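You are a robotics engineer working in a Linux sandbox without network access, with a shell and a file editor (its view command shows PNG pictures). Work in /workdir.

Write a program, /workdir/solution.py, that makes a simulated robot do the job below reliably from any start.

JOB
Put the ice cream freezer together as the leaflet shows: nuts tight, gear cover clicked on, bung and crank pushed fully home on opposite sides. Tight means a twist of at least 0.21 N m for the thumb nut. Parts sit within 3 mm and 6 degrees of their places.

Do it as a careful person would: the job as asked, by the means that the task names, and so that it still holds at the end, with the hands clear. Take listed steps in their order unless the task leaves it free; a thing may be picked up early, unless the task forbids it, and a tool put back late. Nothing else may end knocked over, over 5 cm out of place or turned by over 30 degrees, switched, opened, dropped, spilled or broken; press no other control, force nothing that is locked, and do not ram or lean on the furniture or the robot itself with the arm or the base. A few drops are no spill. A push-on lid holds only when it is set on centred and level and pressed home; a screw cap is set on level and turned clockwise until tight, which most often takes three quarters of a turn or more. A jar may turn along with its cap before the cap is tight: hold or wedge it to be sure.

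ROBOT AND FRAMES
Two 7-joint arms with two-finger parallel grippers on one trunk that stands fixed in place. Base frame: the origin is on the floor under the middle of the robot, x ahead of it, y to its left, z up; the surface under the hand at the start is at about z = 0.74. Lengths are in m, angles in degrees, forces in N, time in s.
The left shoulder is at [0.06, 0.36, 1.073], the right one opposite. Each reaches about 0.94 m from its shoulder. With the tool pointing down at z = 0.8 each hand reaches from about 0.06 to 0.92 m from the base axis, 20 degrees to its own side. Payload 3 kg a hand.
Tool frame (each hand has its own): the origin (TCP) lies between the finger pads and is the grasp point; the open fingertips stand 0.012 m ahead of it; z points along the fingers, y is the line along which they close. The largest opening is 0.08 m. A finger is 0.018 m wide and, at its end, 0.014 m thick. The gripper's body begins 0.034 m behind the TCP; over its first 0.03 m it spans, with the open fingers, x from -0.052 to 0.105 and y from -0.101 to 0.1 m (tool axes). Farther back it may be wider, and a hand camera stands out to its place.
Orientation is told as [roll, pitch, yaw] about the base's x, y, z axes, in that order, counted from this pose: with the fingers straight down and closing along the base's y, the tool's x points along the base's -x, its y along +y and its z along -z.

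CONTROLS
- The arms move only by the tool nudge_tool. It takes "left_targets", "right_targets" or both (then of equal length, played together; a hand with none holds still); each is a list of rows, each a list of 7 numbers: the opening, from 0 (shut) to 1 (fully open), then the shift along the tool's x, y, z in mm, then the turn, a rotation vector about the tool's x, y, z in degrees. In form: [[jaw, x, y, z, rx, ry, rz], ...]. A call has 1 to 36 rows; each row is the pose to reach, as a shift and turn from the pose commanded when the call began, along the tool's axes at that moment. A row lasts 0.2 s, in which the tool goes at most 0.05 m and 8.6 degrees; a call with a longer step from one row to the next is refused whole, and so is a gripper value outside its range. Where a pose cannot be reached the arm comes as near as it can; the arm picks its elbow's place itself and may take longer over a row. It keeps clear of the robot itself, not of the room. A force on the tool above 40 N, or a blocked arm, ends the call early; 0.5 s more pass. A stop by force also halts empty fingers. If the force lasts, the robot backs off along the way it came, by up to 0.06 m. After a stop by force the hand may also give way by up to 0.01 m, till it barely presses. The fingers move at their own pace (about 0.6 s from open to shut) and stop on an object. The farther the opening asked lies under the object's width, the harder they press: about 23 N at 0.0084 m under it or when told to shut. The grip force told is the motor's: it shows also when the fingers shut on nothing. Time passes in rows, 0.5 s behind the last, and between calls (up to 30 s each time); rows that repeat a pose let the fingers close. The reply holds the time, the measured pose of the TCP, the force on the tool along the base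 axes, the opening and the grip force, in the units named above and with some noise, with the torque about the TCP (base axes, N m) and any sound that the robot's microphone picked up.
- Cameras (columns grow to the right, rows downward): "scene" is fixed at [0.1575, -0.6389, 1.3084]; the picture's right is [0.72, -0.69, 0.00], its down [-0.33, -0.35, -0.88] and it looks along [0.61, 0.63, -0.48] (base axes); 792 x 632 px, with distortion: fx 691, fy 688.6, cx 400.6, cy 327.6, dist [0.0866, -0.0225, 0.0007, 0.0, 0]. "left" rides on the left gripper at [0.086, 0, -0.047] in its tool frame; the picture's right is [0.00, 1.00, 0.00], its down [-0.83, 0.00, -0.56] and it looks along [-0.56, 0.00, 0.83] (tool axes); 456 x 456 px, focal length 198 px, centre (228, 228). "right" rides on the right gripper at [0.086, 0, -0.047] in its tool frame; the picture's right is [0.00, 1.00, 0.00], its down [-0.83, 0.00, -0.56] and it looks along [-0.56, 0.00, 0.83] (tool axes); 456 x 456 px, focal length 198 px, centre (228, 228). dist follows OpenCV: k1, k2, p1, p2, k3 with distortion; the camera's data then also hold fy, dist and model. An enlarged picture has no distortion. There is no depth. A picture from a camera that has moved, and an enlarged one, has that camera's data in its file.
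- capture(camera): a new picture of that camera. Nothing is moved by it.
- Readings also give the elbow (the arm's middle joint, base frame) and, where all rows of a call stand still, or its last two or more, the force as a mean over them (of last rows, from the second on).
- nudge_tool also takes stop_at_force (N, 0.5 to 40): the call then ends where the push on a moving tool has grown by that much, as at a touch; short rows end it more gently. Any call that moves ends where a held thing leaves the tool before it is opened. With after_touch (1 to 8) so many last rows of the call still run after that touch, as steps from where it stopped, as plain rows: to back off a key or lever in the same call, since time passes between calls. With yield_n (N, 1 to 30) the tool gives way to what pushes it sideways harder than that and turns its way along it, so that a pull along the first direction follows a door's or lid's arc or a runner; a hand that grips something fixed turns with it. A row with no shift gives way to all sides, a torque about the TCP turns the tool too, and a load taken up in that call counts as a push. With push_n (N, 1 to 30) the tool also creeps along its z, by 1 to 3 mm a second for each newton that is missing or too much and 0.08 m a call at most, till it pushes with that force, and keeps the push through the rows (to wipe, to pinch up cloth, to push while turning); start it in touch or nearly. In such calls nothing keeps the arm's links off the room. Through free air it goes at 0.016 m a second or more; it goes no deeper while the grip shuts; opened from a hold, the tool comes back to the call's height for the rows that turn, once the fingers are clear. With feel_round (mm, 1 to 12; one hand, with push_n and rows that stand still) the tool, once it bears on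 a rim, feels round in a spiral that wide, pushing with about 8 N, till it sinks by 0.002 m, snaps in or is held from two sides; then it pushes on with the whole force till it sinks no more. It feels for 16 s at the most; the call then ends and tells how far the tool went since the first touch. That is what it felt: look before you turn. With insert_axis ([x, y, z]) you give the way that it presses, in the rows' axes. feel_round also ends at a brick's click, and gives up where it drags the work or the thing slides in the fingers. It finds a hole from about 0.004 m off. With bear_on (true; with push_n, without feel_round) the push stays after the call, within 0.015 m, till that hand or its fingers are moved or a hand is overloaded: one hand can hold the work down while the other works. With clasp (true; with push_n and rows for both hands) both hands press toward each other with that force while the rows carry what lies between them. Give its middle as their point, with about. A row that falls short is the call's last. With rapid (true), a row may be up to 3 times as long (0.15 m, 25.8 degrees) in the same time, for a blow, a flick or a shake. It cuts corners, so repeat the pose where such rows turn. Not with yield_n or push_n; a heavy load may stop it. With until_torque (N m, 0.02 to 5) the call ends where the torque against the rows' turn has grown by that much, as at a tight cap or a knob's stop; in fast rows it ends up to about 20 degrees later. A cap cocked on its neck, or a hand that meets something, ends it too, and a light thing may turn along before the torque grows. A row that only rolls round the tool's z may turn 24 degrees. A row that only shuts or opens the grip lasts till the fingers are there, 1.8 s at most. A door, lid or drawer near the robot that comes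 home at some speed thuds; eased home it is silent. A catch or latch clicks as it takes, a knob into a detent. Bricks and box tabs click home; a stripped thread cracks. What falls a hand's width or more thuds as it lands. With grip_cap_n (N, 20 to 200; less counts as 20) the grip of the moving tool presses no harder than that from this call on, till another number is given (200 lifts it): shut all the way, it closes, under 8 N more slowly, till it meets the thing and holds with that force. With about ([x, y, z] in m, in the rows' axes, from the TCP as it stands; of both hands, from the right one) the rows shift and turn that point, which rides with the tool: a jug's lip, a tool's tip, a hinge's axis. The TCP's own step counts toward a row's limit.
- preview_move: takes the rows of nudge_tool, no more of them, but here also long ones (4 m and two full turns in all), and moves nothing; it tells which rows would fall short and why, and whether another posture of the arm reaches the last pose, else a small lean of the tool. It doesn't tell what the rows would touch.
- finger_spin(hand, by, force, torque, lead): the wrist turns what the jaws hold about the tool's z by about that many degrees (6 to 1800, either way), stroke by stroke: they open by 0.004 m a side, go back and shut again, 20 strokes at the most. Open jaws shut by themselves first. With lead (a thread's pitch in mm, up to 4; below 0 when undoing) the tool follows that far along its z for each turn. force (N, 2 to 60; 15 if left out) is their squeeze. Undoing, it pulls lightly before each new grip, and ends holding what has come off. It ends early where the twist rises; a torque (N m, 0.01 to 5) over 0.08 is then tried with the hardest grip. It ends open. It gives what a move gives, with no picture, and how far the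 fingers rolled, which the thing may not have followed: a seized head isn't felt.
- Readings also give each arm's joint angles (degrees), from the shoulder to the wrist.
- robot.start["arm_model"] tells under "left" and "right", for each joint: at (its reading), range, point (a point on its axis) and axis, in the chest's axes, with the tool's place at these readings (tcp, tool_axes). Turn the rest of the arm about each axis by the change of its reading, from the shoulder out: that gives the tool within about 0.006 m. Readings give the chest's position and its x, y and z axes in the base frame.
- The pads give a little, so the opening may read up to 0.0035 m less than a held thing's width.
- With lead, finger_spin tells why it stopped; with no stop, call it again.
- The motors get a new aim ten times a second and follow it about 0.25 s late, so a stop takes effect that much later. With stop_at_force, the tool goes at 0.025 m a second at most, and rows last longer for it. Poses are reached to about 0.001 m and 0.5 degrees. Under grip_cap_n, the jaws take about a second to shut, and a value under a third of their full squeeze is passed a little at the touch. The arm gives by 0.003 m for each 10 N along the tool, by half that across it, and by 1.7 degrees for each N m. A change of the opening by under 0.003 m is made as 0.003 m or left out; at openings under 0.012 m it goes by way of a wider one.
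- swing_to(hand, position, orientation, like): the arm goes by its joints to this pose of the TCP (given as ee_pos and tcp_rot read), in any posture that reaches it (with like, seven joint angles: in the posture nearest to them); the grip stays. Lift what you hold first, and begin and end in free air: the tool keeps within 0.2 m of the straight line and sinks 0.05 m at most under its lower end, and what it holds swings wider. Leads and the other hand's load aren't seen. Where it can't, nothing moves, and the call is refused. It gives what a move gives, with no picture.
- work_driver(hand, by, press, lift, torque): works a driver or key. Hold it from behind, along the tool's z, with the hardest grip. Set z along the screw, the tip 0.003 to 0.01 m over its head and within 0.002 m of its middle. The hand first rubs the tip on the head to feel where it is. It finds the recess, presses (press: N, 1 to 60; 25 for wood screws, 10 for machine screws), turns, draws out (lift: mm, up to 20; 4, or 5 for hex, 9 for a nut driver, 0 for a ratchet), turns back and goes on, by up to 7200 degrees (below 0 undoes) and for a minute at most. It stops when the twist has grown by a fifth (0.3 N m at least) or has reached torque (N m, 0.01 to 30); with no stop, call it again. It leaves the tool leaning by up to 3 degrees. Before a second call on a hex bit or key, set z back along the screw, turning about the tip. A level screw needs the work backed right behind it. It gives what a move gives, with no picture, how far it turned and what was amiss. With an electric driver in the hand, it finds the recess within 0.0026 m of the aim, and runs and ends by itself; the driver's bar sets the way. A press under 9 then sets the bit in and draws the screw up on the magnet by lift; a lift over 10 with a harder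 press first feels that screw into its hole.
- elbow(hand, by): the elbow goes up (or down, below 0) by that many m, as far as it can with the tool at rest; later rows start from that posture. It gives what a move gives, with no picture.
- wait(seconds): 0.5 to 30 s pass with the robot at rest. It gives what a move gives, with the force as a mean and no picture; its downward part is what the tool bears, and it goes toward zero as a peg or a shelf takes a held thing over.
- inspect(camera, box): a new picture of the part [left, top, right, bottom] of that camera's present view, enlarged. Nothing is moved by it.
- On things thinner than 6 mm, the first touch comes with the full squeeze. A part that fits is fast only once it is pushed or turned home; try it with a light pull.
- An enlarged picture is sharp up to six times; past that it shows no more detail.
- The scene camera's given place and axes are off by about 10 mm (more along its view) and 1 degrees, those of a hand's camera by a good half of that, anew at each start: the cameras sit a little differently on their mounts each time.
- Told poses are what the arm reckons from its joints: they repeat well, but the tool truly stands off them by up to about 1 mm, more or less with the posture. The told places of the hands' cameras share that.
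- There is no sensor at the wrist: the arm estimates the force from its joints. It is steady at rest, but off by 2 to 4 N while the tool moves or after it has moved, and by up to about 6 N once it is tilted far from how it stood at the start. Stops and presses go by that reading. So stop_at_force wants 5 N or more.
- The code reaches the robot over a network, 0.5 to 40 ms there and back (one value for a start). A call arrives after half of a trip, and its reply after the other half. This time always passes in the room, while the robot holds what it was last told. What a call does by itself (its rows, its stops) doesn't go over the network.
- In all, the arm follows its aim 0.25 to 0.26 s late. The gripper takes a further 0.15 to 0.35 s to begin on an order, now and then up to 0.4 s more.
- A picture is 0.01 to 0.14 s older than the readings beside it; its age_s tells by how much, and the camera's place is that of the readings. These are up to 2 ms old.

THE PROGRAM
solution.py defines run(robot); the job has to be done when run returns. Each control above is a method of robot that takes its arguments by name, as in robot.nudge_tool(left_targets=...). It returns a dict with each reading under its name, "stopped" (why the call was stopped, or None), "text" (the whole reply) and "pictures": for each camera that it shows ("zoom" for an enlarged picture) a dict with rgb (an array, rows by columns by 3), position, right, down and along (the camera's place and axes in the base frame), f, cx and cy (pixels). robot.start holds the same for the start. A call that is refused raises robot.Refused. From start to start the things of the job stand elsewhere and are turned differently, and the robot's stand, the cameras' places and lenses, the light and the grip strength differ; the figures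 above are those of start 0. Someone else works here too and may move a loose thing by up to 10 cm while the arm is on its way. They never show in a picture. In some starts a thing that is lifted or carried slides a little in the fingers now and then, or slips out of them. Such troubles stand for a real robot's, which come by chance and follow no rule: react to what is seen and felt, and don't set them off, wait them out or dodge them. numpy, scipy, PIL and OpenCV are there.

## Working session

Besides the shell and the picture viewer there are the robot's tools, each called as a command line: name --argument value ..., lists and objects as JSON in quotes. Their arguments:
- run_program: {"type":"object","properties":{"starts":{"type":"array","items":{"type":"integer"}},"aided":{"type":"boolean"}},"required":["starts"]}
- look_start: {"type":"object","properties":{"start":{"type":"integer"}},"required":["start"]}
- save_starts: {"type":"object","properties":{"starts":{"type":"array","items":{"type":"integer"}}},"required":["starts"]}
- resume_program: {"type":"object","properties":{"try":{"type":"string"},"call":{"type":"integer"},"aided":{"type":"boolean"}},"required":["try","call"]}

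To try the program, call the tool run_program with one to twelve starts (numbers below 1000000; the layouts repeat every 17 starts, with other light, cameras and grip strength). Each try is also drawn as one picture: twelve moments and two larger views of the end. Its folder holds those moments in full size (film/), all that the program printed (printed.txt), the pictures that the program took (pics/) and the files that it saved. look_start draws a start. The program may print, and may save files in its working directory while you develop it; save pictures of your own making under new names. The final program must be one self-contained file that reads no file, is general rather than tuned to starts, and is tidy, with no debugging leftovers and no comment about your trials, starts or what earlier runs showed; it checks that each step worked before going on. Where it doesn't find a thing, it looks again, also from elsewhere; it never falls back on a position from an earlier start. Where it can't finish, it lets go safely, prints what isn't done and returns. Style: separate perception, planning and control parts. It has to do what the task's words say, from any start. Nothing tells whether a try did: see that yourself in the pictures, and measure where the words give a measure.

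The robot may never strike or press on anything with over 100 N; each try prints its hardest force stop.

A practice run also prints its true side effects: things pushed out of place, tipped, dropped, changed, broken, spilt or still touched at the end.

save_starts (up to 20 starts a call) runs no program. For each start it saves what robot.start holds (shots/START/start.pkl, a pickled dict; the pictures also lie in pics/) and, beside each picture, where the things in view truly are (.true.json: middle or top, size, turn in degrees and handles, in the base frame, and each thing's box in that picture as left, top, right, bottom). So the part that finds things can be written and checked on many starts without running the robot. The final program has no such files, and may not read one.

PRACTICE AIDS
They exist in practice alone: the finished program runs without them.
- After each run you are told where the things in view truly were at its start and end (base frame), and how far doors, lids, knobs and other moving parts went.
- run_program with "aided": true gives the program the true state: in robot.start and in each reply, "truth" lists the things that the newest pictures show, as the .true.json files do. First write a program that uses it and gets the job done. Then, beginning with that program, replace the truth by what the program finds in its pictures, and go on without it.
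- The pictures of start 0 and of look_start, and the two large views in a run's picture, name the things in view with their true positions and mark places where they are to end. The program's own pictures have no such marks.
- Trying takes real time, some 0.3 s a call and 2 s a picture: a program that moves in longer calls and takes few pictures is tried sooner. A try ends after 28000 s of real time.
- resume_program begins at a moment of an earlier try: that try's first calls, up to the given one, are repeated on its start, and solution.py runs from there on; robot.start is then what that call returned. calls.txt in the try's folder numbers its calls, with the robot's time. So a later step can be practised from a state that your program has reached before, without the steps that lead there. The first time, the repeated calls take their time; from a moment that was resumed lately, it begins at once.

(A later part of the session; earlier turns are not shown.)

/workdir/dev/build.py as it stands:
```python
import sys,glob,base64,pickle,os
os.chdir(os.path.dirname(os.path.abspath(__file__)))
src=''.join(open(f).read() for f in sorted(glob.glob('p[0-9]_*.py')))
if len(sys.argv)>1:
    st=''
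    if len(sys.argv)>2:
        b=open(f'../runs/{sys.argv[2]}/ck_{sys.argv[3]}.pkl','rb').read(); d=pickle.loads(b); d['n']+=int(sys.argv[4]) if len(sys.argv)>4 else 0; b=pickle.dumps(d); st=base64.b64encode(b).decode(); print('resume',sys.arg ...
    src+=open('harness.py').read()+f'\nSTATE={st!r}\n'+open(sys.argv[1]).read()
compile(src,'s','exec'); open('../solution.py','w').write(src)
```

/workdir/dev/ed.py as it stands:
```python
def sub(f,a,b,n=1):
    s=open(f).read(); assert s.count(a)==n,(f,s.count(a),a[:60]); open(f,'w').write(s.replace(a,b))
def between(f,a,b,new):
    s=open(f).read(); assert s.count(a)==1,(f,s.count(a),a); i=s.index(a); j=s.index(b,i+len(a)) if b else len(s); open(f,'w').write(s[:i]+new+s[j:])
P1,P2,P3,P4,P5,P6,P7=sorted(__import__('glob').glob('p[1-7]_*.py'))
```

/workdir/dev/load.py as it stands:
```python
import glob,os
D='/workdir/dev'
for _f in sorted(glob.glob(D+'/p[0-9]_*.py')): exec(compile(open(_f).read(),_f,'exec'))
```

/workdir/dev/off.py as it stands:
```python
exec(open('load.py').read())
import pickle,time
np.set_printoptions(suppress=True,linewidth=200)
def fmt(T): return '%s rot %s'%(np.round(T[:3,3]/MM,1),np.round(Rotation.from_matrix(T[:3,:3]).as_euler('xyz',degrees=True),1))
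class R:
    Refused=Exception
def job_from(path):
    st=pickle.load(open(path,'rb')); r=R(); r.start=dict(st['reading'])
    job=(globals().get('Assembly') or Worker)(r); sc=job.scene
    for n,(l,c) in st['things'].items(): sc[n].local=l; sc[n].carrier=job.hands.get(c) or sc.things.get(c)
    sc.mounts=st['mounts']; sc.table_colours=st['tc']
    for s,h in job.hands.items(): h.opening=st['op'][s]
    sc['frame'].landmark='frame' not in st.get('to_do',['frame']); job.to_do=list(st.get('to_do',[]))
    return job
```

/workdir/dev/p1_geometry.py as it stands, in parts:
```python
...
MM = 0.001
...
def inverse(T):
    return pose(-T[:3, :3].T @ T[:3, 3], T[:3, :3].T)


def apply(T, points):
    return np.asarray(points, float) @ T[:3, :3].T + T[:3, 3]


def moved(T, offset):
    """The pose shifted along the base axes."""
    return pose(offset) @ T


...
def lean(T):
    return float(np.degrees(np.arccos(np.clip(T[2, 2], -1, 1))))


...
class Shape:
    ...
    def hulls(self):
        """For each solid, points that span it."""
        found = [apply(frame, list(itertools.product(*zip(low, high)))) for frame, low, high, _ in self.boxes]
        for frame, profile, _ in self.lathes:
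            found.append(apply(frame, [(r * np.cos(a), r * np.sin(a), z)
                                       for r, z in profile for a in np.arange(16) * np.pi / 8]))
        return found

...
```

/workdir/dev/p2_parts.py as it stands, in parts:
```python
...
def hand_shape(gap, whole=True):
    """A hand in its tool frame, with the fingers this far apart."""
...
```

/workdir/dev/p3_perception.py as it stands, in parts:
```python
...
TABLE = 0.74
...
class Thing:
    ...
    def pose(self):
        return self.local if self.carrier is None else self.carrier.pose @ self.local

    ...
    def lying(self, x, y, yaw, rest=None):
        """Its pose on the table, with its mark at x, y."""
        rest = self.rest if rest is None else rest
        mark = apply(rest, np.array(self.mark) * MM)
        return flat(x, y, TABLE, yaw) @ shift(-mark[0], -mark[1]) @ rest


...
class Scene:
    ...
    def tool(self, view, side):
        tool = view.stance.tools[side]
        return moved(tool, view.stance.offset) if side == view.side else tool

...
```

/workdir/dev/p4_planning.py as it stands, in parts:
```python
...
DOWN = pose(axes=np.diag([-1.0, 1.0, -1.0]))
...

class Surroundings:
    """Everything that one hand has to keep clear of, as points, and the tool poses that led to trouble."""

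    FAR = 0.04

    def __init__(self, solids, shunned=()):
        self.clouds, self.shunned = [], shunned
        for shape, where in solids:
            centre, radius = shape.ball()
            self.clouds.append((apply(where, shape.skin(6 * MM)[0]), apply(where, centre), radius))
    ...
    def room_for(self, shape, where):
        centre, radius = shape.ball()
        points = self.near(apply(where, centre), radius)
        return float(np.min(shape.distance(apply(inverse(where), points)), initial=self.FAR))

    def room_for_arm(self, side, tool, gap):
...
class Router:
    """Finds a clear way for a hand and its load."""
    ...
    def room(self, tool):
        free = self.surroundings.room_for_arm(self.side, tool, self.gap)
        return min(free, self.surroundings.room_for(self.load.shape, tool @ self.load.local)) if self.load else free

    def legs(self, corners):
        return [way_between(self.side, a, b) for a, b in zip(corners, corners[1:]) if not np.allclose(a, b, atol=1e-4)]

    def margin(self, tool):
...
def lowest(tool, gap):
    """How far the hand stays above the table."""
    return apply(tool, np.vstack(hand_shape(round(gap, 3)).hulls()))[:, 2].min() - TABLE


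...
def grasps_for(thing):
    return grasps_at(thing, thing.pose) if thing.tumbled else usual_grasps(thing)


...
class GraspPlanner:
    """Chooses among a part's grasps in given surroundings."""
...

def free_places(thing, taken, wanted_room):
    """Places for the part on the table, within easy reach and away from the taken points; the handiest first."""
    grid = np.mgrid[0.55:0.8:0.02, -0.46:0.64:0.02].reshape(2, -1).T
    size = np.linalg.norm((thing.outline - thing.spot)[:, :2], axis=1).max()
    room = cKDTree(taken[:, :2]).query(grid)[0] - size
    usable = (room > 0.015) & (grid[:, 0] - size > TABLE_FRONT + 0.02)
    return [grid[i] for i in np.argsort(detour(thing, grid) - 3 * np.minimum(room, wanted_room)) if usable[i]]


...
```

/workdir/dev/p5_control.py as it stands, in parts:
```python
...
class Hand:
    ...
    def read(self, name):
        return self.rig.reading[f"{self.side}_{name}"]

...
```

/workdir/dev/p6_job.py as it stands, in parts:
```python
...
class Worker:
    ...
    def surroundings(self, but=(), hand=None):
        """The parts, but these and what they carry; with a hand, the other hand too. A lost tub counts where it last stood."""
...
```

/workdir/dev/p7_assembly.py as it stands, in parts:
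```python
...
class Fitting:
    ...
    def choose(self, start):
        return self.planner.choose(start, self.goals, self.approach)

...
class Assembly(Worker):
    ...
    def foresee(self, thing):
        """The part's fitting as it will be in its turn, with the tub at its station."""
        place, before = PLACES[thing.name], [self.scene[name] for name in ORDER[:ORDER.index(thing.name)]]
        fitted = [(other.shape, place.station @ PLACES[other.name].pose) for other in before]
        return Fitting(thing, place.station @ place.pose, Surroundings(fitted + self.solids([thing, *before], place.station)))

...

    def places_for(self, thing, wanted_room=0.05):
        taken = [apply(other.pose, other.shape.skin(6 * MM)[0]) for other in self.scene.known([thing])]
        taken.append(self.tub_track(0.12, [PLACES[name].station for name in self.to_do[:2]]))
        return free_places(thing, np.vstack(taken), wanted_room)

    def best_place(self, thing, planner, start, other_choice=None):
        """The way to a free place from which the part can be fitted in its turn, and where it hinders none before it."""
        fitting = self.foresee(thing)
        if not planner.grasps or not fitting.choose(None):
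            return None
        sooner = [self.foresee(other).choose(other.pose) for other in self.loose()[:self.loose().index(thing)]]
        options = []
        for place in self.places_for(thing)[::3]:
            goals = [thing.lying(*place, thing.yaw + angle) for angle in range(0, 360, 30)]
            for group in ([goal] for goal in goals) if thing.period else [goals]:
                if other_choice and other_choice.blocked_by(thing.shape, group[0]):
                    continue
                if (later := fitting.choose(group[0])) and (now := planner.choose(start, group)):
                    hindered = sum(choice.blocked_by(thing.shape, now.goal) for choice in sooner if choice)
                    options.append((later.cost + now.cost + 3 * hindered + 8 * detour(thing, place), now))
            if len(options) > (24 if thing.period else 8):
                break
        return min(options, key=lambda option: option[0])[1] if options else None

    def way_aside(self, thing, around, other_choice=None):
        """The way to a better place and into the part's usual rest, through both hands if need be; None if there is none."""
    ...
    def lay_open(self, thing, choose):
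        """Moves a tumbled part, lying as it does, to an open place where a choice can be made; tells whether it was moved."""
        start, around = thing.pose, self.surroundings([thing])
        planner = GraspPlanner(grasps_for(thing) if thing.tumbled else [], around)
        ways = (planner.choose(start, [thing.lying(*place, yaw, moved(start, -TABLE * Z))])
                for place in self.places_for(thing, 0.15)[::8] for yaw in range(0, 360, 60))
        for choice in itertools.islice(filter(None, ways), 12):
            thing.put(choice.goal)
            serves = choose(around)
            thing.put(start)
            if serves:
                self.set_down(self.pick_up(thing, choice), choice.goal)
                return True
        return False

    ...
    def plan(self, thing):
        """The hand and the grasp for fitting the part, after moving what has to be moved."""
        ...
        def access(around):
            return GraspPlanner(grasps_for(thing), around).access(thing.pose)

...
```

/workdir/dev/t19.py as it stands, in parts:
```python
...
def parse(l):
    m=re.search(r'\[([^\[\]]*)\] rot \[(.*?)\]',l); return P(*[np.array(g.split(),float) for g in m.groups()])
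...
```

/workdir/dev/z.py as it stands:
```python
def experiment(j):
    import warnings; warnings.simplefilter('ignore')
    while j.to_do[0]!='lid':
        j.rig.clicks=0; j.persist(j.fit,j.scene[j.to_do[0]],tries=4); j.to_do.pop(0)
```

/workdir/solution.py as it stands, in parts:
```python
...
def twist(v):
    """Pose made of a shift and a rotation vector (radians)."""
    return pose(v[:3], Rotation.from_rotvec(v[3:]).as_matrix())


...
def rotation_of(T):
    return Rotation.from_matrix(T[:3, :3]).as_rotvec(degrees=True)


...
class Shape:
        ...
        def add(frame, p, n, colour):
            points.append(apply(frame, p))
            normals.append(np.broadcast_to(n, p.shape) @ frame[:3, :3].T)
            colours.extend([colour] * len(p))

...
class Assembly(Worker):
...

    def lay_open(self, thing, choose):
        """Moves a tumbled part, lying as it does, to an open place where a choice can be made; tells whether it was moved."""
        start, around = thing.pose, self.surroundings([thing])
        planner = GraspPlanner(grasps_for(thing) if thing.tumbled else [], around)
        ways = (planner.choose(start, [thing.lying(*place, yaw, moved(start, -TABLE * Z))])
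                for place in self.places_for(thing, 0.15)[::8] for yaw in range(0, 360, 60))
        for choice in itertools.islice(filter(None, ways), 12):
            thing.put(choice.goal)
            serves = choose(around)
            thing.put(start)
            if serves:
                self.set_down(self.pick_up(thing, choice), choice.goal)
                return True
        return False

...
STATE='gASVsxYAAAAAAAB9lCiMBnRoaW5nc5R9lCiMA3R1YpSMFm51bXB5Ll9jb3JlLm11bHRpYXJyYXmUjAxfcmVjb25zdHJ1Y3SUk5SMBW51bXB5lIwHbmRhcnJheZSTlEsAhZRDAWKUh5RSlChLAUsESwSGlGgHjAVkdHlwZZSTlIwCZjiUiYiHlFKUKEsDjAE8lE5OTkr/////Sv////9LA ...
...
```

```bash
cd /workdir/dev; grep -n "^##\|^#  agree" ../runs/053_start97/log.txt | cut -c1-170 | head -60
```

```text
1:## [167] replay off by [0.2 0.5]
2:## [167] checkpoint can_167
7:## [173] find can 2 None 
8:## [173] suspects can [[892.0, 174.0], [632.0, 286.0]] near [789. 276.]
14:#  agree can [0.91 0.  ]   [852.8 216.2 786.6] rot [90.5 88.8 43.2] v3
15:## [180] identify can [892. 174.] [852.8 216.2 786.6] rot [90.5 88.8 43.2] tumbled
18:#  agree can [0.87 0.  ]   [852.6 216.7 786.6] rot [90.5 88.8 43.2] v5
25:#  agree can [0.83 0.  ]   [733.4 336.  786.6] rot [90.5 88.8 42.7] v6
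28:#  agree can [0.9 0. ]   [734.  335.3 786.6] rot [90.5 88.8 42.6] v7
35:#  agree can [0.88 0.  ]   [790.2 213.7 786.6] rot [  90.5   88.8 -170.9] v8
39:#  agree can [0.93 0.37]   [790.7 214.2 786.6] rot [  90.5   88.8 -170.9] v9
46:#  agree can [0.79 0.49]   [790.5 214.9 786.6] rot [  90.5   88.8 -170.8] v10
48:#  agree can [0.94 0.28]   [790.5 214.8 786.6] rot [  90.5   88.8 -170.9] v11
55:#  agree can [0.86 0.53]   [790.  214.8 786.6] rot [  90.5   88.8 -171. ] v12
57:#  agree can [0.93 0.35]   [790.  214.6 786.6] rot [  90.5   88.8 -171. ] v13
64:#  agree can [0.87 0.53]   [790.1 215.1 786.6] rot [  90.5   88.8 -171. ] v14
66:#  agree can [0.94 0.35]   [789.9 214.9 786.6] rot [  90.5   88.8 -171. ] v15
73:#  agree can [0.87 0.43]   [789.7 215.2 786.6] rot [  90.5   88.8 -171.1] v16
74:## [238] TROUBLE the can is not where it should be ['_run_module_as_main', '_run_code', 'fit', 'stand_up', 'lose']
75:## [238] TROUBLE the can could not be stood up ['_run_module_as_main', '_run_code', 'fit', 'stand_up']
76:## [238] checkpoint recover_238
80:## [241] checkpoint can_241
83:## [245] find can 2 None 
84:## [245] suspects can [[788.0, 266.0], [628.0, 282.0]] near [790. 215.]
88:#  agree can [0.92 0.15]   [789.2 215.2 786.7] rot [-91.9  89.7   6.5] v19
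89:## [250] identify can [788. 266.] [789.2 215.2 786.7] rot [-91.9  89.7   6.5] tumbled
91:#  agree can [0.93 0.44]   [790.  215.3 786.7] rot [-91.9  89.7   6.5] v21
98:#  agree can [0.82 0.13]   [790.4 215.8 786.7] rot [-91.9  89.7   6.7] v22
100:#  agree can [0.9  0.43]   [790.2 215.7 786.7] rot [-91.9  89.7   6.5] v23
107:#  agree can [0.86 0.41]   [791.  216.1 786.7] rot [-91.9  89.7   6.7] v24
109:#  agree can [0.94 0.37]   [790.9 215.7 786.7] rot [-91.9  89.7   6.6] v25
116:#  agree can [0.87 0.44]   [791.1 215.9 786.7] rot [-91.9  89.7   6.5] v26
118:#  agree can [0.95 0.33]   [791.2 215.8 786.7] rot [-91.9  89.7   6.5] v27
125:#  agree can [0.86 0.16]   [791.7 216.4 786.7] rot [-91.9  89.7   6.4] v28
127:#  agree can [0.94 0.46]   [791.8 216.  786.7] rot [-91.9  89.7   6.4] v29
134:#  agree can [0.87 0.17]   [791.6 216.9 786.7] rot [-91.9  89.7   6.5] v30
136:#  agree can [0.94 0.32]   [791.8 216.5 786.7] rot [-91.9  89.7   6.4] v31
143:#  agree can [0.87 0.18]   [792.4 217.2 786.7] rot [-91.9  89.7   6.7] v32
144:## [304] TROUBLE the can is not where it should be ['_run_module_as_main', '_run_code', 'fit', 'stand_up', 'lose']
145:## [304] TROUBLE the can could not be stood up ['_run_module_as_main', '_run_code', 'fit', 'stand_up']
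146:## [304] checkpoint recover_304
150:## [307] checkpoint can_307
154:## [312] find can 2 None 
155:## [312] suspects can [[788.0, 270.0], [628.0, 282.0]] near [792. 217.]
159:#  agree can [0.94 0.31]   [791.8 217.  786.8] rot [-93.2  89.8   5.3] v35
160:## [317] identify can [788. 270.] [791.8 217.  786.8] rot [-93.2  89.8   5.3] tumbled
163:#  agree can [0.95 0.36]   [792.  217.1 786.8] rot [-93.2  89.8   5.3] v37
170:#  agree can [0.82 0.2 ]   [791.9 217.9 786.8] rot [-93.2  89.8   5.6] v38
173:#  agree can [0.81 0.44]   [791.7 217.8 786.8] rot [-93.2  89.8   5.3] v39
180:#  agree can [0.86 0.4 ]   [791.9 217.7 786.8] rot [-93.2  89.8   5.5] v40
182:#  agree can [0.95 0.48]   [791.8 217.7 786.8] rot [-93.2  89.8   5.5] v41
189:#  agree can [0.84 0.43]   [791.7 218.3 786.8] rot [-93.2  89.8   5.6] v42
191:#  agree can [0.89 0.29]   [791.7 218.3 786.8] rot [-93.2  89.8   5.4] v43
198:#  agree can [0.87 0.4 ]   [792.1 217.9 786.8] rot [-93.2  89.8   5.5] v44
200:#  agree can [0.94 0.32]   [792.1 218.1 786.8] rot [-93.2  89.8   5.5] v45
207:#  agree can [0.85 0.31]   [792.4 218.4 786.8] rot [-93.2  89.8   5.7] v46
209:#  agree can [0.93 0.46]   [792.2 218.1 786.8] rot [-93.2  89.8   5.6] v47
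216:#  agree can [0.76 0.23]   [792.5 218.9 786.8] rot [-93.2  89.8   5.9] v48
217:## [373] TROUBLE the can is not where it should be ['_run_module_as_main', '_run_code', 'fit', 'stand_up', 'lose']
218:## [373] TROUBLE the can could not be stood up ['_run_module_as_main', '_run_code', 'fit', 'stand_up']
```

```bash
cd /workdir/dev; export OMP_NUM_THREADS=1; cat > t36.py <<'E'
exec(open('off.py').read())
import warnings; warnings.simplefilter('ignore')
j=job_from('../runs/051_start97/ck_lift.pkl'); can=j.scene['can']; around=j.surroundings([can])
g=grasps_for(can); print(len(g))
for x in g:
    c=GraspPlanner([x],around).access(can.pose)
    if c: print(c.side,round(c.cost,1),fmt(can.pose@x.tool@DOWN),'upright',fmt(can.lying(0,0,0)@x.tool@DOWN),round(lean(can.lying(0,0,0)@x.tool@DOWN)))
print('fit anywhere',bool(j.foresee(can).choose(None)))
pl=j.places_for(can); print(len(pl),np.round(pl[:40:3],2).tolist())
t=time.time(); print(j.way_aside(can,around),time.time()-t)
E
python3 t36.py
```

```text
8
left 1.4 [726.1 341.8 788.1] rot [-1.5 45.1 96.8] upright [ -2.8  45.2 873.8] rot [  0. -45.   0.] 45
left 4.5 [725.6 344.6 790.9] rot [  1.5 -45.1 -83.2] upright [ -5.7  45.2 876.7] rot [  0.  45. 180.] 45
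left 3.3 [726.5 339.  785.3] rot [-2.1 60.1 96. ] upright [  0.   45.2 871. ] rot [  0. -30.   0.] 30
fit anywhere True
0 []
None 3.829180955886841
```

```bash
cd /workdir/dev; export OMP_NUM_THREADS=1; python3 - <<'E'
from ed import *
sub(P4,'''def free_places(thing, taken, wanted_room):
    """Places for the part on the table, within easy reach and away from the taken points; the handiest first."""''','''def free_places(thing, rest, taken, wanted_room):
    """Places for the part in that rest, within easy reach and away from the taken points; the handiest first."""''')
sub(P4,'''    size = np.linalg.norm((thing.outline - thing.spot)[:, :2], axis=1).max()''','''    size = np.linalg.norm(apply(thing.lying(0, 0, 0, rest), np.vstack(thing.shape.hulls()))[:, :2], axis=1).max()''')
sub(P7,'''def places_for(self, thing, wanted_room=0.05):''','''def places_for(self, thing, rest, wanted_room):''')
sub(P7,'''free_places(thing, np.vstack(taken), wanted_room)''','''free_places(thing, rest, np.vstack(taken), wanted_room)''')
sub(P7,'''self.places_for(thing)[::3]''','''self.places_for(thing, thing.rest, 0.05)[::3]''')
sub(P7,'''        start, around = thing.pose, self.surroundings([thing])
        planner = GraspPlanner(grasps_for(thing) if thing.tumbled else [], around)
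        ways = (planner.choose(start, [thing.lying(*place, yaw, moved(start, -TABLE * Z))])
                for place in self.places_for(thing, 0.15)[::8] for yaw in range(0, 360, 60))''','''        start, rest, around = thing.pose, moved(thing.pose, -TABLE * Z), self.surroundings([thing])
        planner = GraspPlanner(grasps_for(thing) if thing.tumbled else [], around)
        ways = (planner.choose(start, [thing.lying(*place, yaw, rest)])
                for place in self.places_for(thing, rest, 0.15)[::8] for yaw in range(0, 360, 60))''')
E
sed -i 's/j.places_for(can)/j.places_for(can,can.rest,.05)/; s/print(j.way_aside(can,around),/c=j.way_aside(can,around); print(c and (c.side,fmt(c.goal),fmt(c.goal@c.grasp.tool@DOWN),c.giver is not None),/' t36.py; python3 t36.py; grep -n "places_for\|free_places" *.py | grep -v "^p[0-9]"
```

```text
8
left 1.4 [726.1 341.8 788.1] rot [-1.5 45.1 96.8] upright [ -2.8  45.2 873.8] rot [  0. -45.   0.] 45
left 4.5 [725.6 344.6 790.9] rot [  1.5 -45.1 -83.2] upright [ -5.7  45.2 876.7] rot [  0.  45. 180.] 45
left 3.3 [726.5 339.  785.3] rot [-2.1 60.1 96. ] upright [  0.   45.2 871. ] rot [  0. -30.   0.] 30
fit anywhere True
160 [[0.79, 0.32], [0.79, 0.26], [0.79, 0.24], [0.77, 0.3], [0.75, 0.24], [0.79, 0.22], [0.71, 0.24], [0.67, 0.48], [0.67, 0.58], [0.79, 0.2], [0.65, 0.52], [0.69, 0.58], [0.67, 0.6], [0.75, 0.62]]
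('left', '[770. 300. 740.] rot [  0.    0.  -57.5]', '[806.6 326.7 873.8] rot [  0.  -45.  -57.5]', False) 6.510117292404175
t36.py:9:pl=j.places_for(can,can.rest,.05); print(len(pl),np.round(pl[:40:3],2).tolist())
```

```bash
cd /workdir/dev; export OMP_NUM_THREADS=1; python3 - <<'E'
from ed import *
sub(P4,'''        free = self.surroundings.room_for_arm(self.side, tool, self.gap)
        return min(free, self.surroundings.room_for(self.load.shape, tool @ self.load.local)) if self.load else free
''','''        free = self.surroundings.room_for_arm(self.side, tool, self.gap)
        if not self.load:
            return free
        shape, where = self.load.shape, tool @ self.load.local
        return min(free, self.surroundings.room_for(shape, where), above_table(shape, where))
''')
sub(P4,'''class Surroundings:
''','''def above_table(shape, where):
    return apply(where, np.vstack(shape.hulls()))[:, 2].min() - TABLE


class Surroundings:
''')
sub(P4,'''    return apply(tool, np.vstack(hand_shape(round(gap, 3)).hulls()))[:, 2].min() - TABLE''','''    return above_table(hand_shape(round(gap, 3)), tool)''')
E
cat >> t36.py <<'E'
tool=can.pose@c.grasp.tool; import types
load=types.SimpleNamespace(shape=can.shape,local=inverse(c.grasp.tool))
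r=Router('left',moved(tool,.03*Z),moved(c.goal@c.grasp.tool,.025*Z),.004,load,around); p=r.plan()
for x in p[::3]: print(fmt(x@DOWN),round(above_table(can.shape,x@load.local)/MM),round(r.room(x)/MM))
E
python3 t36.py | tail -n +7;  python3 build.py z.py 047_start97 can_167
```

```text
('left', '[770. 300. 740.] rot [  0.    0.  -57.5]', '[806.6 326.7 873.8] rot [  0.  -45.  -57.5]', False) 6.426501750946045
[726.1 341.8 831.4] rot [-1.5 45.1 96.8] 43 38
[726.1 341.8 898.1] rot [-1.5 45.1 96.8] 110 40
[726.1 341.8 898.1] rot [-0.7 26.3 97.3] 69 40
[726.1 341.8 898.1] rot [-0.1  3.8 97.4] 33 33
[732.3 340.6 898.1] rot [ 0.   0.  85.5] 29 29
[744.7 338.3 898.3] rot [ 0.   0.  61.7] 29 29
[757.1 336.  898.4] rot [ 0.   0.  37.9] 29 29
[769.4 333.6 898.5] rot [ 0.  0. 14.] 29 29
[781.8 331.3 898.6] rot [ 0.   0.  -9.8] 29 27
[794.2 329.  898.7] rot [  0.    0.  -33.7] 30 24
[806.6 326.7 898.8] rot [  0.    0.  -57.5] 30 25
[806.6 326.7 898.8] rot [  0.  -18.8 -57.5] 17 17
[806.6 326.7 898.8] rot [  0.  -41.3 -57.5] 22 22
resume 047_start97 call 167
```

resume_program --try "047_start97" --call 167

```text
start 97: the program ran to its end; ended at 537 s after 100 calls; force stops 0; side effects: none; picture: runs/054_start97/film.png
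truly, at the start (base frame, m): wooden freezer tub middle [0.788, 0.062, 0.839], turned -85.0 degrees; cream can middle [0.792, 0.278, 0.81], turned -82.0 degrees; dasher middle [0.877, 0.457, 0.841], turned -81.0 degrees; can lid middle [0.656, 0.347, 0.754], turned -91.0 degrees; gear frame middle [0.775, -0.149, 0.755], turned -90.0 degrees; drive gear middle [0.766, 0.49, 0.751], turned -78.0 degrees; freezer crank middle [0.672, -0.167, 0.752], turned -103.0 degrees; wooden bung middle [0.643, 0.228, 0.75], turned -100.0 degrees; gear cover middle [0.823, -0.313, 0.761], turned -12.0 degrees; thumb nut middle [0.62, 0.128, 0.747], turned -3.0 degrees; thumb nut middle [0.59, 0.077, 0.747], turned 32.0 degrees
truly, at the end (base frame, m): wooden freezer tub middle [0.668, 0.051, 0.839], turned -134.0 degrees; cream can middle [0.67, 0.054, 0.824], turned -62.0 degrees; dasher middle [0.67, 0.054, 0.855], turned -134.0 degrees; can lid middle [0.656, 0.347, 0.754], turned -91.0 degrees; gear frame middle [0.775, -0.149, 0.755], turned -90.0 degrees; drive gear middle [0.766, 0.49, 0.751], turned -78.0 degrees; freezer crank middle [0.672, -0.167, 0.752], turned -103.0 degrees; wooden bung middle [0.746, 0.132, 0.845], turned -134.0 degrees; gear cover middle [0.823, -0.313, 0.761], turned -12.0 degrees; thumb nut middle [0.691, -0.299, 0.747], turned 33.0 degrees
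ALL DONE
```

```bash
cd /workdir/dev; export OMP_NUM_THREADS=1; mkdir -p old/v49; cp p?_*.py old/v49/; grep "^##" ../runs/054_start97/log.txt | cut -c1-150; ls ../runs/045_start90/ck_*; python3 build.py z.py 045_start90 can_157
```

```text
## [167] replay off by [0.2 0.5]
## [167] checkpoint can_167
## [173] find can 2 None 
## [173] suspects can [[892.0, 174.0], [632.0, 286.0]] near [789. 276.]
## [180] identify can [892. 174.] [852.5 216.5 786.6] rot [-104.6   89.9 -151.9] tumbled
## [200] grip can left [728.  340.7 789.3] rot [-179.9  -45.   -82.4]
## [210] set_down can [770. 300. 740.] rot [  0.    0.  -36.9]
## [218] grip can left [770.7 343.3 874. ] rot [ 180.    -0.  -171.9]
## [236] release can [-0.2 -0.2  0.1] rot [ -0.   -0.  105.1]
## [242] DONE can [-0.5 -0.1 14.1] rot [ -0.   -0.  105.1] short 0.1 clicks 0
## [242] checkpoint dasher_242
## [242] grip dasher left [877.5 457.3 927. ] rot [-180.    18.  -171.2]
## [261] release dasher [-0.9 -0.  -0.1] rot [ -0.1  -0.2 179.8]
## [267] DONE dasher [-1.7 -0.  18.7] rot [  -0.1   -0.2 -179.6] short 0.7 clicks 0
## [267] real s 202
../runs/045_start90/ck_bung_20.pkl
../runs/045_start90/ck_can_128.pkl
../runs/045_start90/ck_can_157.pkl
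../runs/045_start90/ck_can_181.pkl
../runs/045_start90/ck_can_206.pkl
../runs/045_start90/ck_can_224.pkl
../runs/045_start90/ck_can_242.pkl
../runs/045_start90/ck_can_262.pkl
../runs/045_start90/ck_can_286.pkl
../runs/045_start90/ck_recover_154.pkl
../runs/045_start90/ck_recover_179.pkl
../runs/045_start90/ck_recover_204.pkl
../runs/045_start90/ck_recover_223.pkl
../runs/045_start90/ck_recover_241.pkl
../runs/045_start90/ck_recover_261.pkl
../runs/045_start90/ck_recover_284.pkl
../runs/045_start90/ck_recover_301.pkl
resume 045_start90 call 157
```

resume_program --try "045_start90" --call 157

```text
start 90: the program ran to its end; ended at 487 s after 96 calls; force stops 0; side effects: none; picture: runs/055_start90/film.png
truly, at the start (base frame, m): wooden freezer tub middle [0.802, 0.079, 0.839], turned -81.0 degrees; cream can middle [0.832, 0.298, 0.81], turned -65.0 degrees; dasher middle [0.884, 0.461, 0.841], turned -87.0 degrees; can lid middle [0.668, 0.359, 0.754], turned -102.0 degrees; gear frame middle [0.775, -0.149, 0.755], turned -90.0 degrees; drive gear middle [0.7, 0.482, 0.751], turned -89.0 degrees; freezer crank middle [0.663, -0.269, 0.752], turned -65.0 degrees; wooden bung middle [0.689, 0.26, 0.75], turned -119.0 degrees; gear cover middle [0.843, -0.307, 0.761], turned 7.0 degrees; thumb nut middle [0.568, 0.171, 0.747], turned -16.0 degrees; thumb nut middle [0.589, -0.025, 0.747], turned -21.0 degrees
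truly, at the end (base frame, m): wooden freezer tub middle [0.669, 0.051, 0.839], turned -134.0 degrees; cream can middle [0.672, 0.053, 0.824], turned -57.0 degrees; dasher middle [0.672, 0.053, 0.855], turned -134.0 degrees; can lid middle [0.668, 0.359, 0.754], turned -102.0 degrees; gear frame middle [0.775, -0.149, 0.755], turned -90.0 degrees; drive gear middle [0.7, 0.482, 0.751], turned -89.0 degrees; freezer crank middle [0.663, -0.269, 0.752], turned -65.0 degrees; wooden bung middle [0.748, 0.132, 0.845], turned -134.0 degrees; gear cover middle [0.843, -0.307, 0.761], turned 7.0 degrees; thumb nut middle [0.711, 0.28, 0.747], turned -51.0 degrees; thumb nut middle [0.611, -0.12, 0.747], turned -22.0 degrees
ALL DONE
```

```bash
cd /workdir/dev; export OMP_NUM_THREADS=1; (timeout 560 python3 mock.py 0 2 4 6 8 10 12 14 16 > /tmp/m0.txt 2>&1 &) ; timeout 560 python3 mock.py 1 3 5 7 9 11 13 15 > /tmp/m1.txt 2>&1; sleep 15; cut -c1-220 /tmp/m0.txt /tmp/m1.txt | tail -50
```

```text
layout 0/0: ok calls 303 rows 1719 pics 103 48s
    first/r (down 690,-160) second/l (down 730,379) tub/l bung/l tub/l can/l dasher/l lid/l frame/r first/r second/l gear/l cover/r crank/r
layout 2/0: ok calls 317 rows 1758 pics 106 57s
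    first/r (down 670,-160) bung/l (down 670,576) second/l (down 610,240) tub/l bung/l tub/l can/l dasher/l lid/l frame/r first/r second/l gear/l cover/r crank/r
layout 4/0: ok calls 303 rows 1734 pics 103 46s
    first/r (down 690,-160) second/l (down 690,420) tub/l bung/l tub/l can/l dasher/l lid/l frame/r first/r second/l gear/l cover/r crank/r
layout 6/0: ok calls 315 rows 1754 pics 106 47s
    first/r (down 710,-180) second/l (down 710,399) tub/l lid/l (down 750,499) bung/l tub/l can/l dasher/l lid/l frame/r first/r second/l gear/l cover/r crank/r
layout 8/0: ok calls 301 rows 1703 pics 103 57s
    first/r (down 670,-160) second/l (down 690,340) tub/l bung/l tub/l can/l dasher/l lid/l frame/r first/r second/l gear/l cover/r crank/r
layout 10/0: ok calls 318 rows 1779 pics 106 44s
    bung/l (down 569,256) first/r (down 670,-180) second/l (down 670,420) tub/l bung/l tub/l can/l dasher/l lid/l frame/r first/r second/l gear/l cover/r crank/r
layout 12/0: ok calls 316 rows 1763 pics 106 46s
    first/r (down 670,-300) second/l (down 730,399) bung/l (down 631,236) tub/l bung/l tub/l can/l dasher/l lid/l frame/r first/r second/l gear/l cover/r crank/r
layout 14/0: ok calls 301 rows 1690 pics 103 40s
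    first/r (down 690,-180) second/l (down 670,399) tub/l bung/l tub/l can/l dasher/l lid/l frame/r first/r second/l gear/l cover/r crank/r
layout 1/0: ok calls 301 rows 1710 pics 103 40s
    first/r (down 670,-180) second/l (down 670,460) tub/l bung/l tub/l can/l dasher/l lid/l frame/r first/r second/l gear/l cover/r crank/r
layout 3/0: ok calls 316 rows 1752 pics 106 53s
    bung/l (down 590,196) first/r (down 690,-180) second/l (down 630,259) tub/l bung/l tub/l can/l dasher/l lid/l frame/r first/r second/l gear/l cover/r crank/r
layout 5/0: ok calls 316 rows 1775 pics 106 48s
    bung/l (down 672,256) first/r (down 670,-180) second/l (down 770,399) tub/l bung/l tub/l can/l dasher/l lid/l frame/r first/r second/l gear/l cover/r crank/r
layout 7/0: ok calls 301 rows 1684 pics 103 43s
    first/r (down 670,-160) second/l (down 730,399) tub/l bung/l tub/l can/l dasher/l lid/l frame/r first/r second/l gear/l cover/r crank/r
layout 9/0: ok calls 315 rows 1767 pics 106 52s
    first/l (down 690,420) can/l (down 770,440) second/l (down 630,240) tub/l bung/l tub/l can/l dasher/l lid/l frame/r first/l second/l gear/l cover/r crank/r
layout 11/0: ok calls 301 rows 1671 pics 103 50s
    first/l (down 610,-100) tub/r bung/l tub/l can/l dasher/l lid/l frame/r first/r second/l (down 670,300) second/l gear/l cover/r crank/r
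layout 13/0: ok calls 305 rows 1710 pics 103 47s
    second/l (down 630,259) first/r (down 730,-220) tub/l bung/l tub/l can/l dasher/l lid/l frame/r first/r second/l gear/l cover/r crank/r
layout 15/0: ok calls 303 rows 1717 pics 103 43s
    first/r (down 670,-180) second/l (down 730,420) tub/l bung/l tub/l can/l dasher/l lid/l frame/r first/r second/l gear/l cover/r crank/r
```

```bash
cd /workdir/dev; python3 build.py; cd ..; wc solution.py; sed -n 1,96p solution.py; python3 - <<'E'
import ast,re,collections
src=open('/workdir/solution.py').read(); t=ast.parse(src)
names=set()
for n in ast.walk(t):
    if isinstance(n,(ast.FunctionDef,ast.ClassDef)): names.add(n.name)
for n in t.body:
    if isinstance(n,ast.Assign):
        for x in ast.walk(n.targets[0]):
            if isinstance(x,ast.Name): names.add(x.id)
    if isinstance(n,(ast.Import,ast.ImportFrom)):
        for a in n.names: names.add(a.asname or a.name)
print('unused:',[n for n in names if len(re.findall(r'\b'+n+r'\b',src))<2])
print('long lines',sum(len(l)>140 for l in src.split('\n')), 'prints',re.findall(r'print\(.*',src), 'open(' in src.replace('lay_open(',''))
E
```

```text
  2737  15303 129529 solution.py
import contextlib
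import functools
import itertools
from dataclasses import dataclass, field, replace

import cv2
import numpy as np
from scipy.spatial import cKDTree
from scipy.spatial.transform import Rotation

# ----------------------------------------------------------------------------
# Geometry: poses are 4 x 4 matrices, lengths are in m, angles in degrees
# ----------------------------------------------------------------------------

MM = 0.001
X, Y, Z = np.eye(3)


def unit(v):
    v = np.asarray(v, float)
    return v / (np.linalg.norm(v, axis=-1, keepdims=True) + 1e-12)


def pose(position=(0, 0, 0), axes=None):
    T = np.eye(4)
    T[:3, 3] = position
    if axes is not None:
        T[:3, :3] = axes
    return T


def shift(x=0.0, y=0.0, z=0.0):
    return pose((x, y, z))


def turn(axis, degrees):
    return pose(axes=Rotation.from_rotvec(np.asarray(axis, float) * degrees, degrees=True).as_matrix())


def twist(v):
    """Pose made of a shift and a rotation vector (radians)."""
    return pose(v[:3], Rotation.from_rotvec(v[3:]).as_matrix())


def inverse(T):
    return pose(-T[:3, :3].T @ T[:3, 3], T[:3, :3].T)


def apply(T, points):
    return np.asarray(points, float) @ T[:3, :3].T + T[:3, 3]


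def moved(T, offset):
    """The pose shifted along the base axes."""
    return pose(offset) @ T


def rotation_of(T):
    return Rotation.from_matrix(T[:3, :3]).as_rotvec(degrees=True)


def heading(T):
    return float(np.degrees(np.arctan2(T[1, 0], T[0, 0])))


def lean(T):
    return float(np.degrees(np.arccos(np.clip(T[2, 2], -1, 1))))


def wrap(degrees, period=360.0):
    return (degrees + period / 2) % period - period / 2


def apart(A, B):
    """Distance and angle between two poses."""
    D = inverse(A) @ B
    return float(np.linalg.norm(D[:3, 3])), float(np.linalg.norm(rotation_of(D)))


def between(A, B, share):
    D = inverse(A) @ B
    return A @ twist(share * np.r_[D[:3, 3], np.radians(rotation_of(D))])


def flat(x, y, z, yaw=0.0):
    return shift(x, y, z) @ turn(Z, yaw)


ALONG_X = turn(Y, 90)


class Shape:
    """A part as solids (boxes and bodies of revolution) and as the edges that show in pictures.

    All measures given to it are in mm.
    """
unused: ['__getitem__']
long lines 0 prints ['print(f"Stopped: {trouble}. Not done: {\', \'.join(job.to_do)}.")', 'print("The freezer is put together.")'] False
```

```bash
cd /workdir/dev; cat > tidy.py <<'E'
import ast,collections
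src=open('/workdir/solution.py').read(); t=ast.parse(src)
used=collections.Counter()
for n in ast.walk(t):
    if isinstance(n,ast.Name) and isinstance(n.ctx,ast.Load): used[n.id]+=1
    if isinstance(n,ast.Attribute) and isinstance(n.ctx,ast.Load): used[n.attr]+=1
defs=[n.name for n in ast.walk(t) if isinstance(n,(ast.FunctionDef,ast.ClassDef))]
defs+=[x.id for n in t.body if isinstance(n,ast.Assign) for x in ast.walk(n.targets[0]) if isinstance(x,ast.Name)]
defs+=[x.attr for x in ast.walk(t) if isinstance(x,ast.Attribute) and isinstance(x.ctx,ast.Store)]
print('unused',[d for d in set(defs) if not used[d] and not d.startswith('__')])
for f in ast.walk(t):
    if isinstance(f,ast.FunctionDef):
        loads={x.id for x in ast.walk(f) if isinstance(x,ast.Name) and isinstance(x.ctx,ast.Load)}
        st={x.id for x in ast.walk(f) if isinstance(x,ast.Name) and isinstance(x.ctx,ast.Store)}|{a.arg for a in f.args.args}
        if (u:=st-loads-{'_','self','cls'}): print(f.name,u)
E
python3 tidy.py
```

```text
unused ['between', 'run']
```

```bash
cd /workdir/dev; python3 - <<'E'
from ed import *
sub(P1,'''def between(A, B, share):
    D = inverse(A) @ B
    return A @ twist(share * np.r_[D[:3, 3], np.radians(rotation_of(D))])


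''','')
E
grep -n "[^_]between(" harness.py mock.py mock2.py | head; python3 build.py; python3 tidy.py; mkdir -p old/v50; cp p?_*.py ../solution.py old/v50/; tail -15 ../solution.py; grep -c "harness\|STATE" ../solution.py
```

```text
unused ['run']
        if self.short(thing) > 2.5 * MM or not self.engaged(thing):
            raise Trouble(f"the {thing.name} is not home")
        thing.landmark = thing.kind == "frame"


def run(robot):
    job = Assembly(robot)
    try:
        job.build()
    except Trouble as trouble:
        print(f"Stopped: {trouble}. Not done: {', '.join(job.to_do)}.")
    else:
        print("The freezer is put together.")
    finally:
        job.withdraw()
0
```

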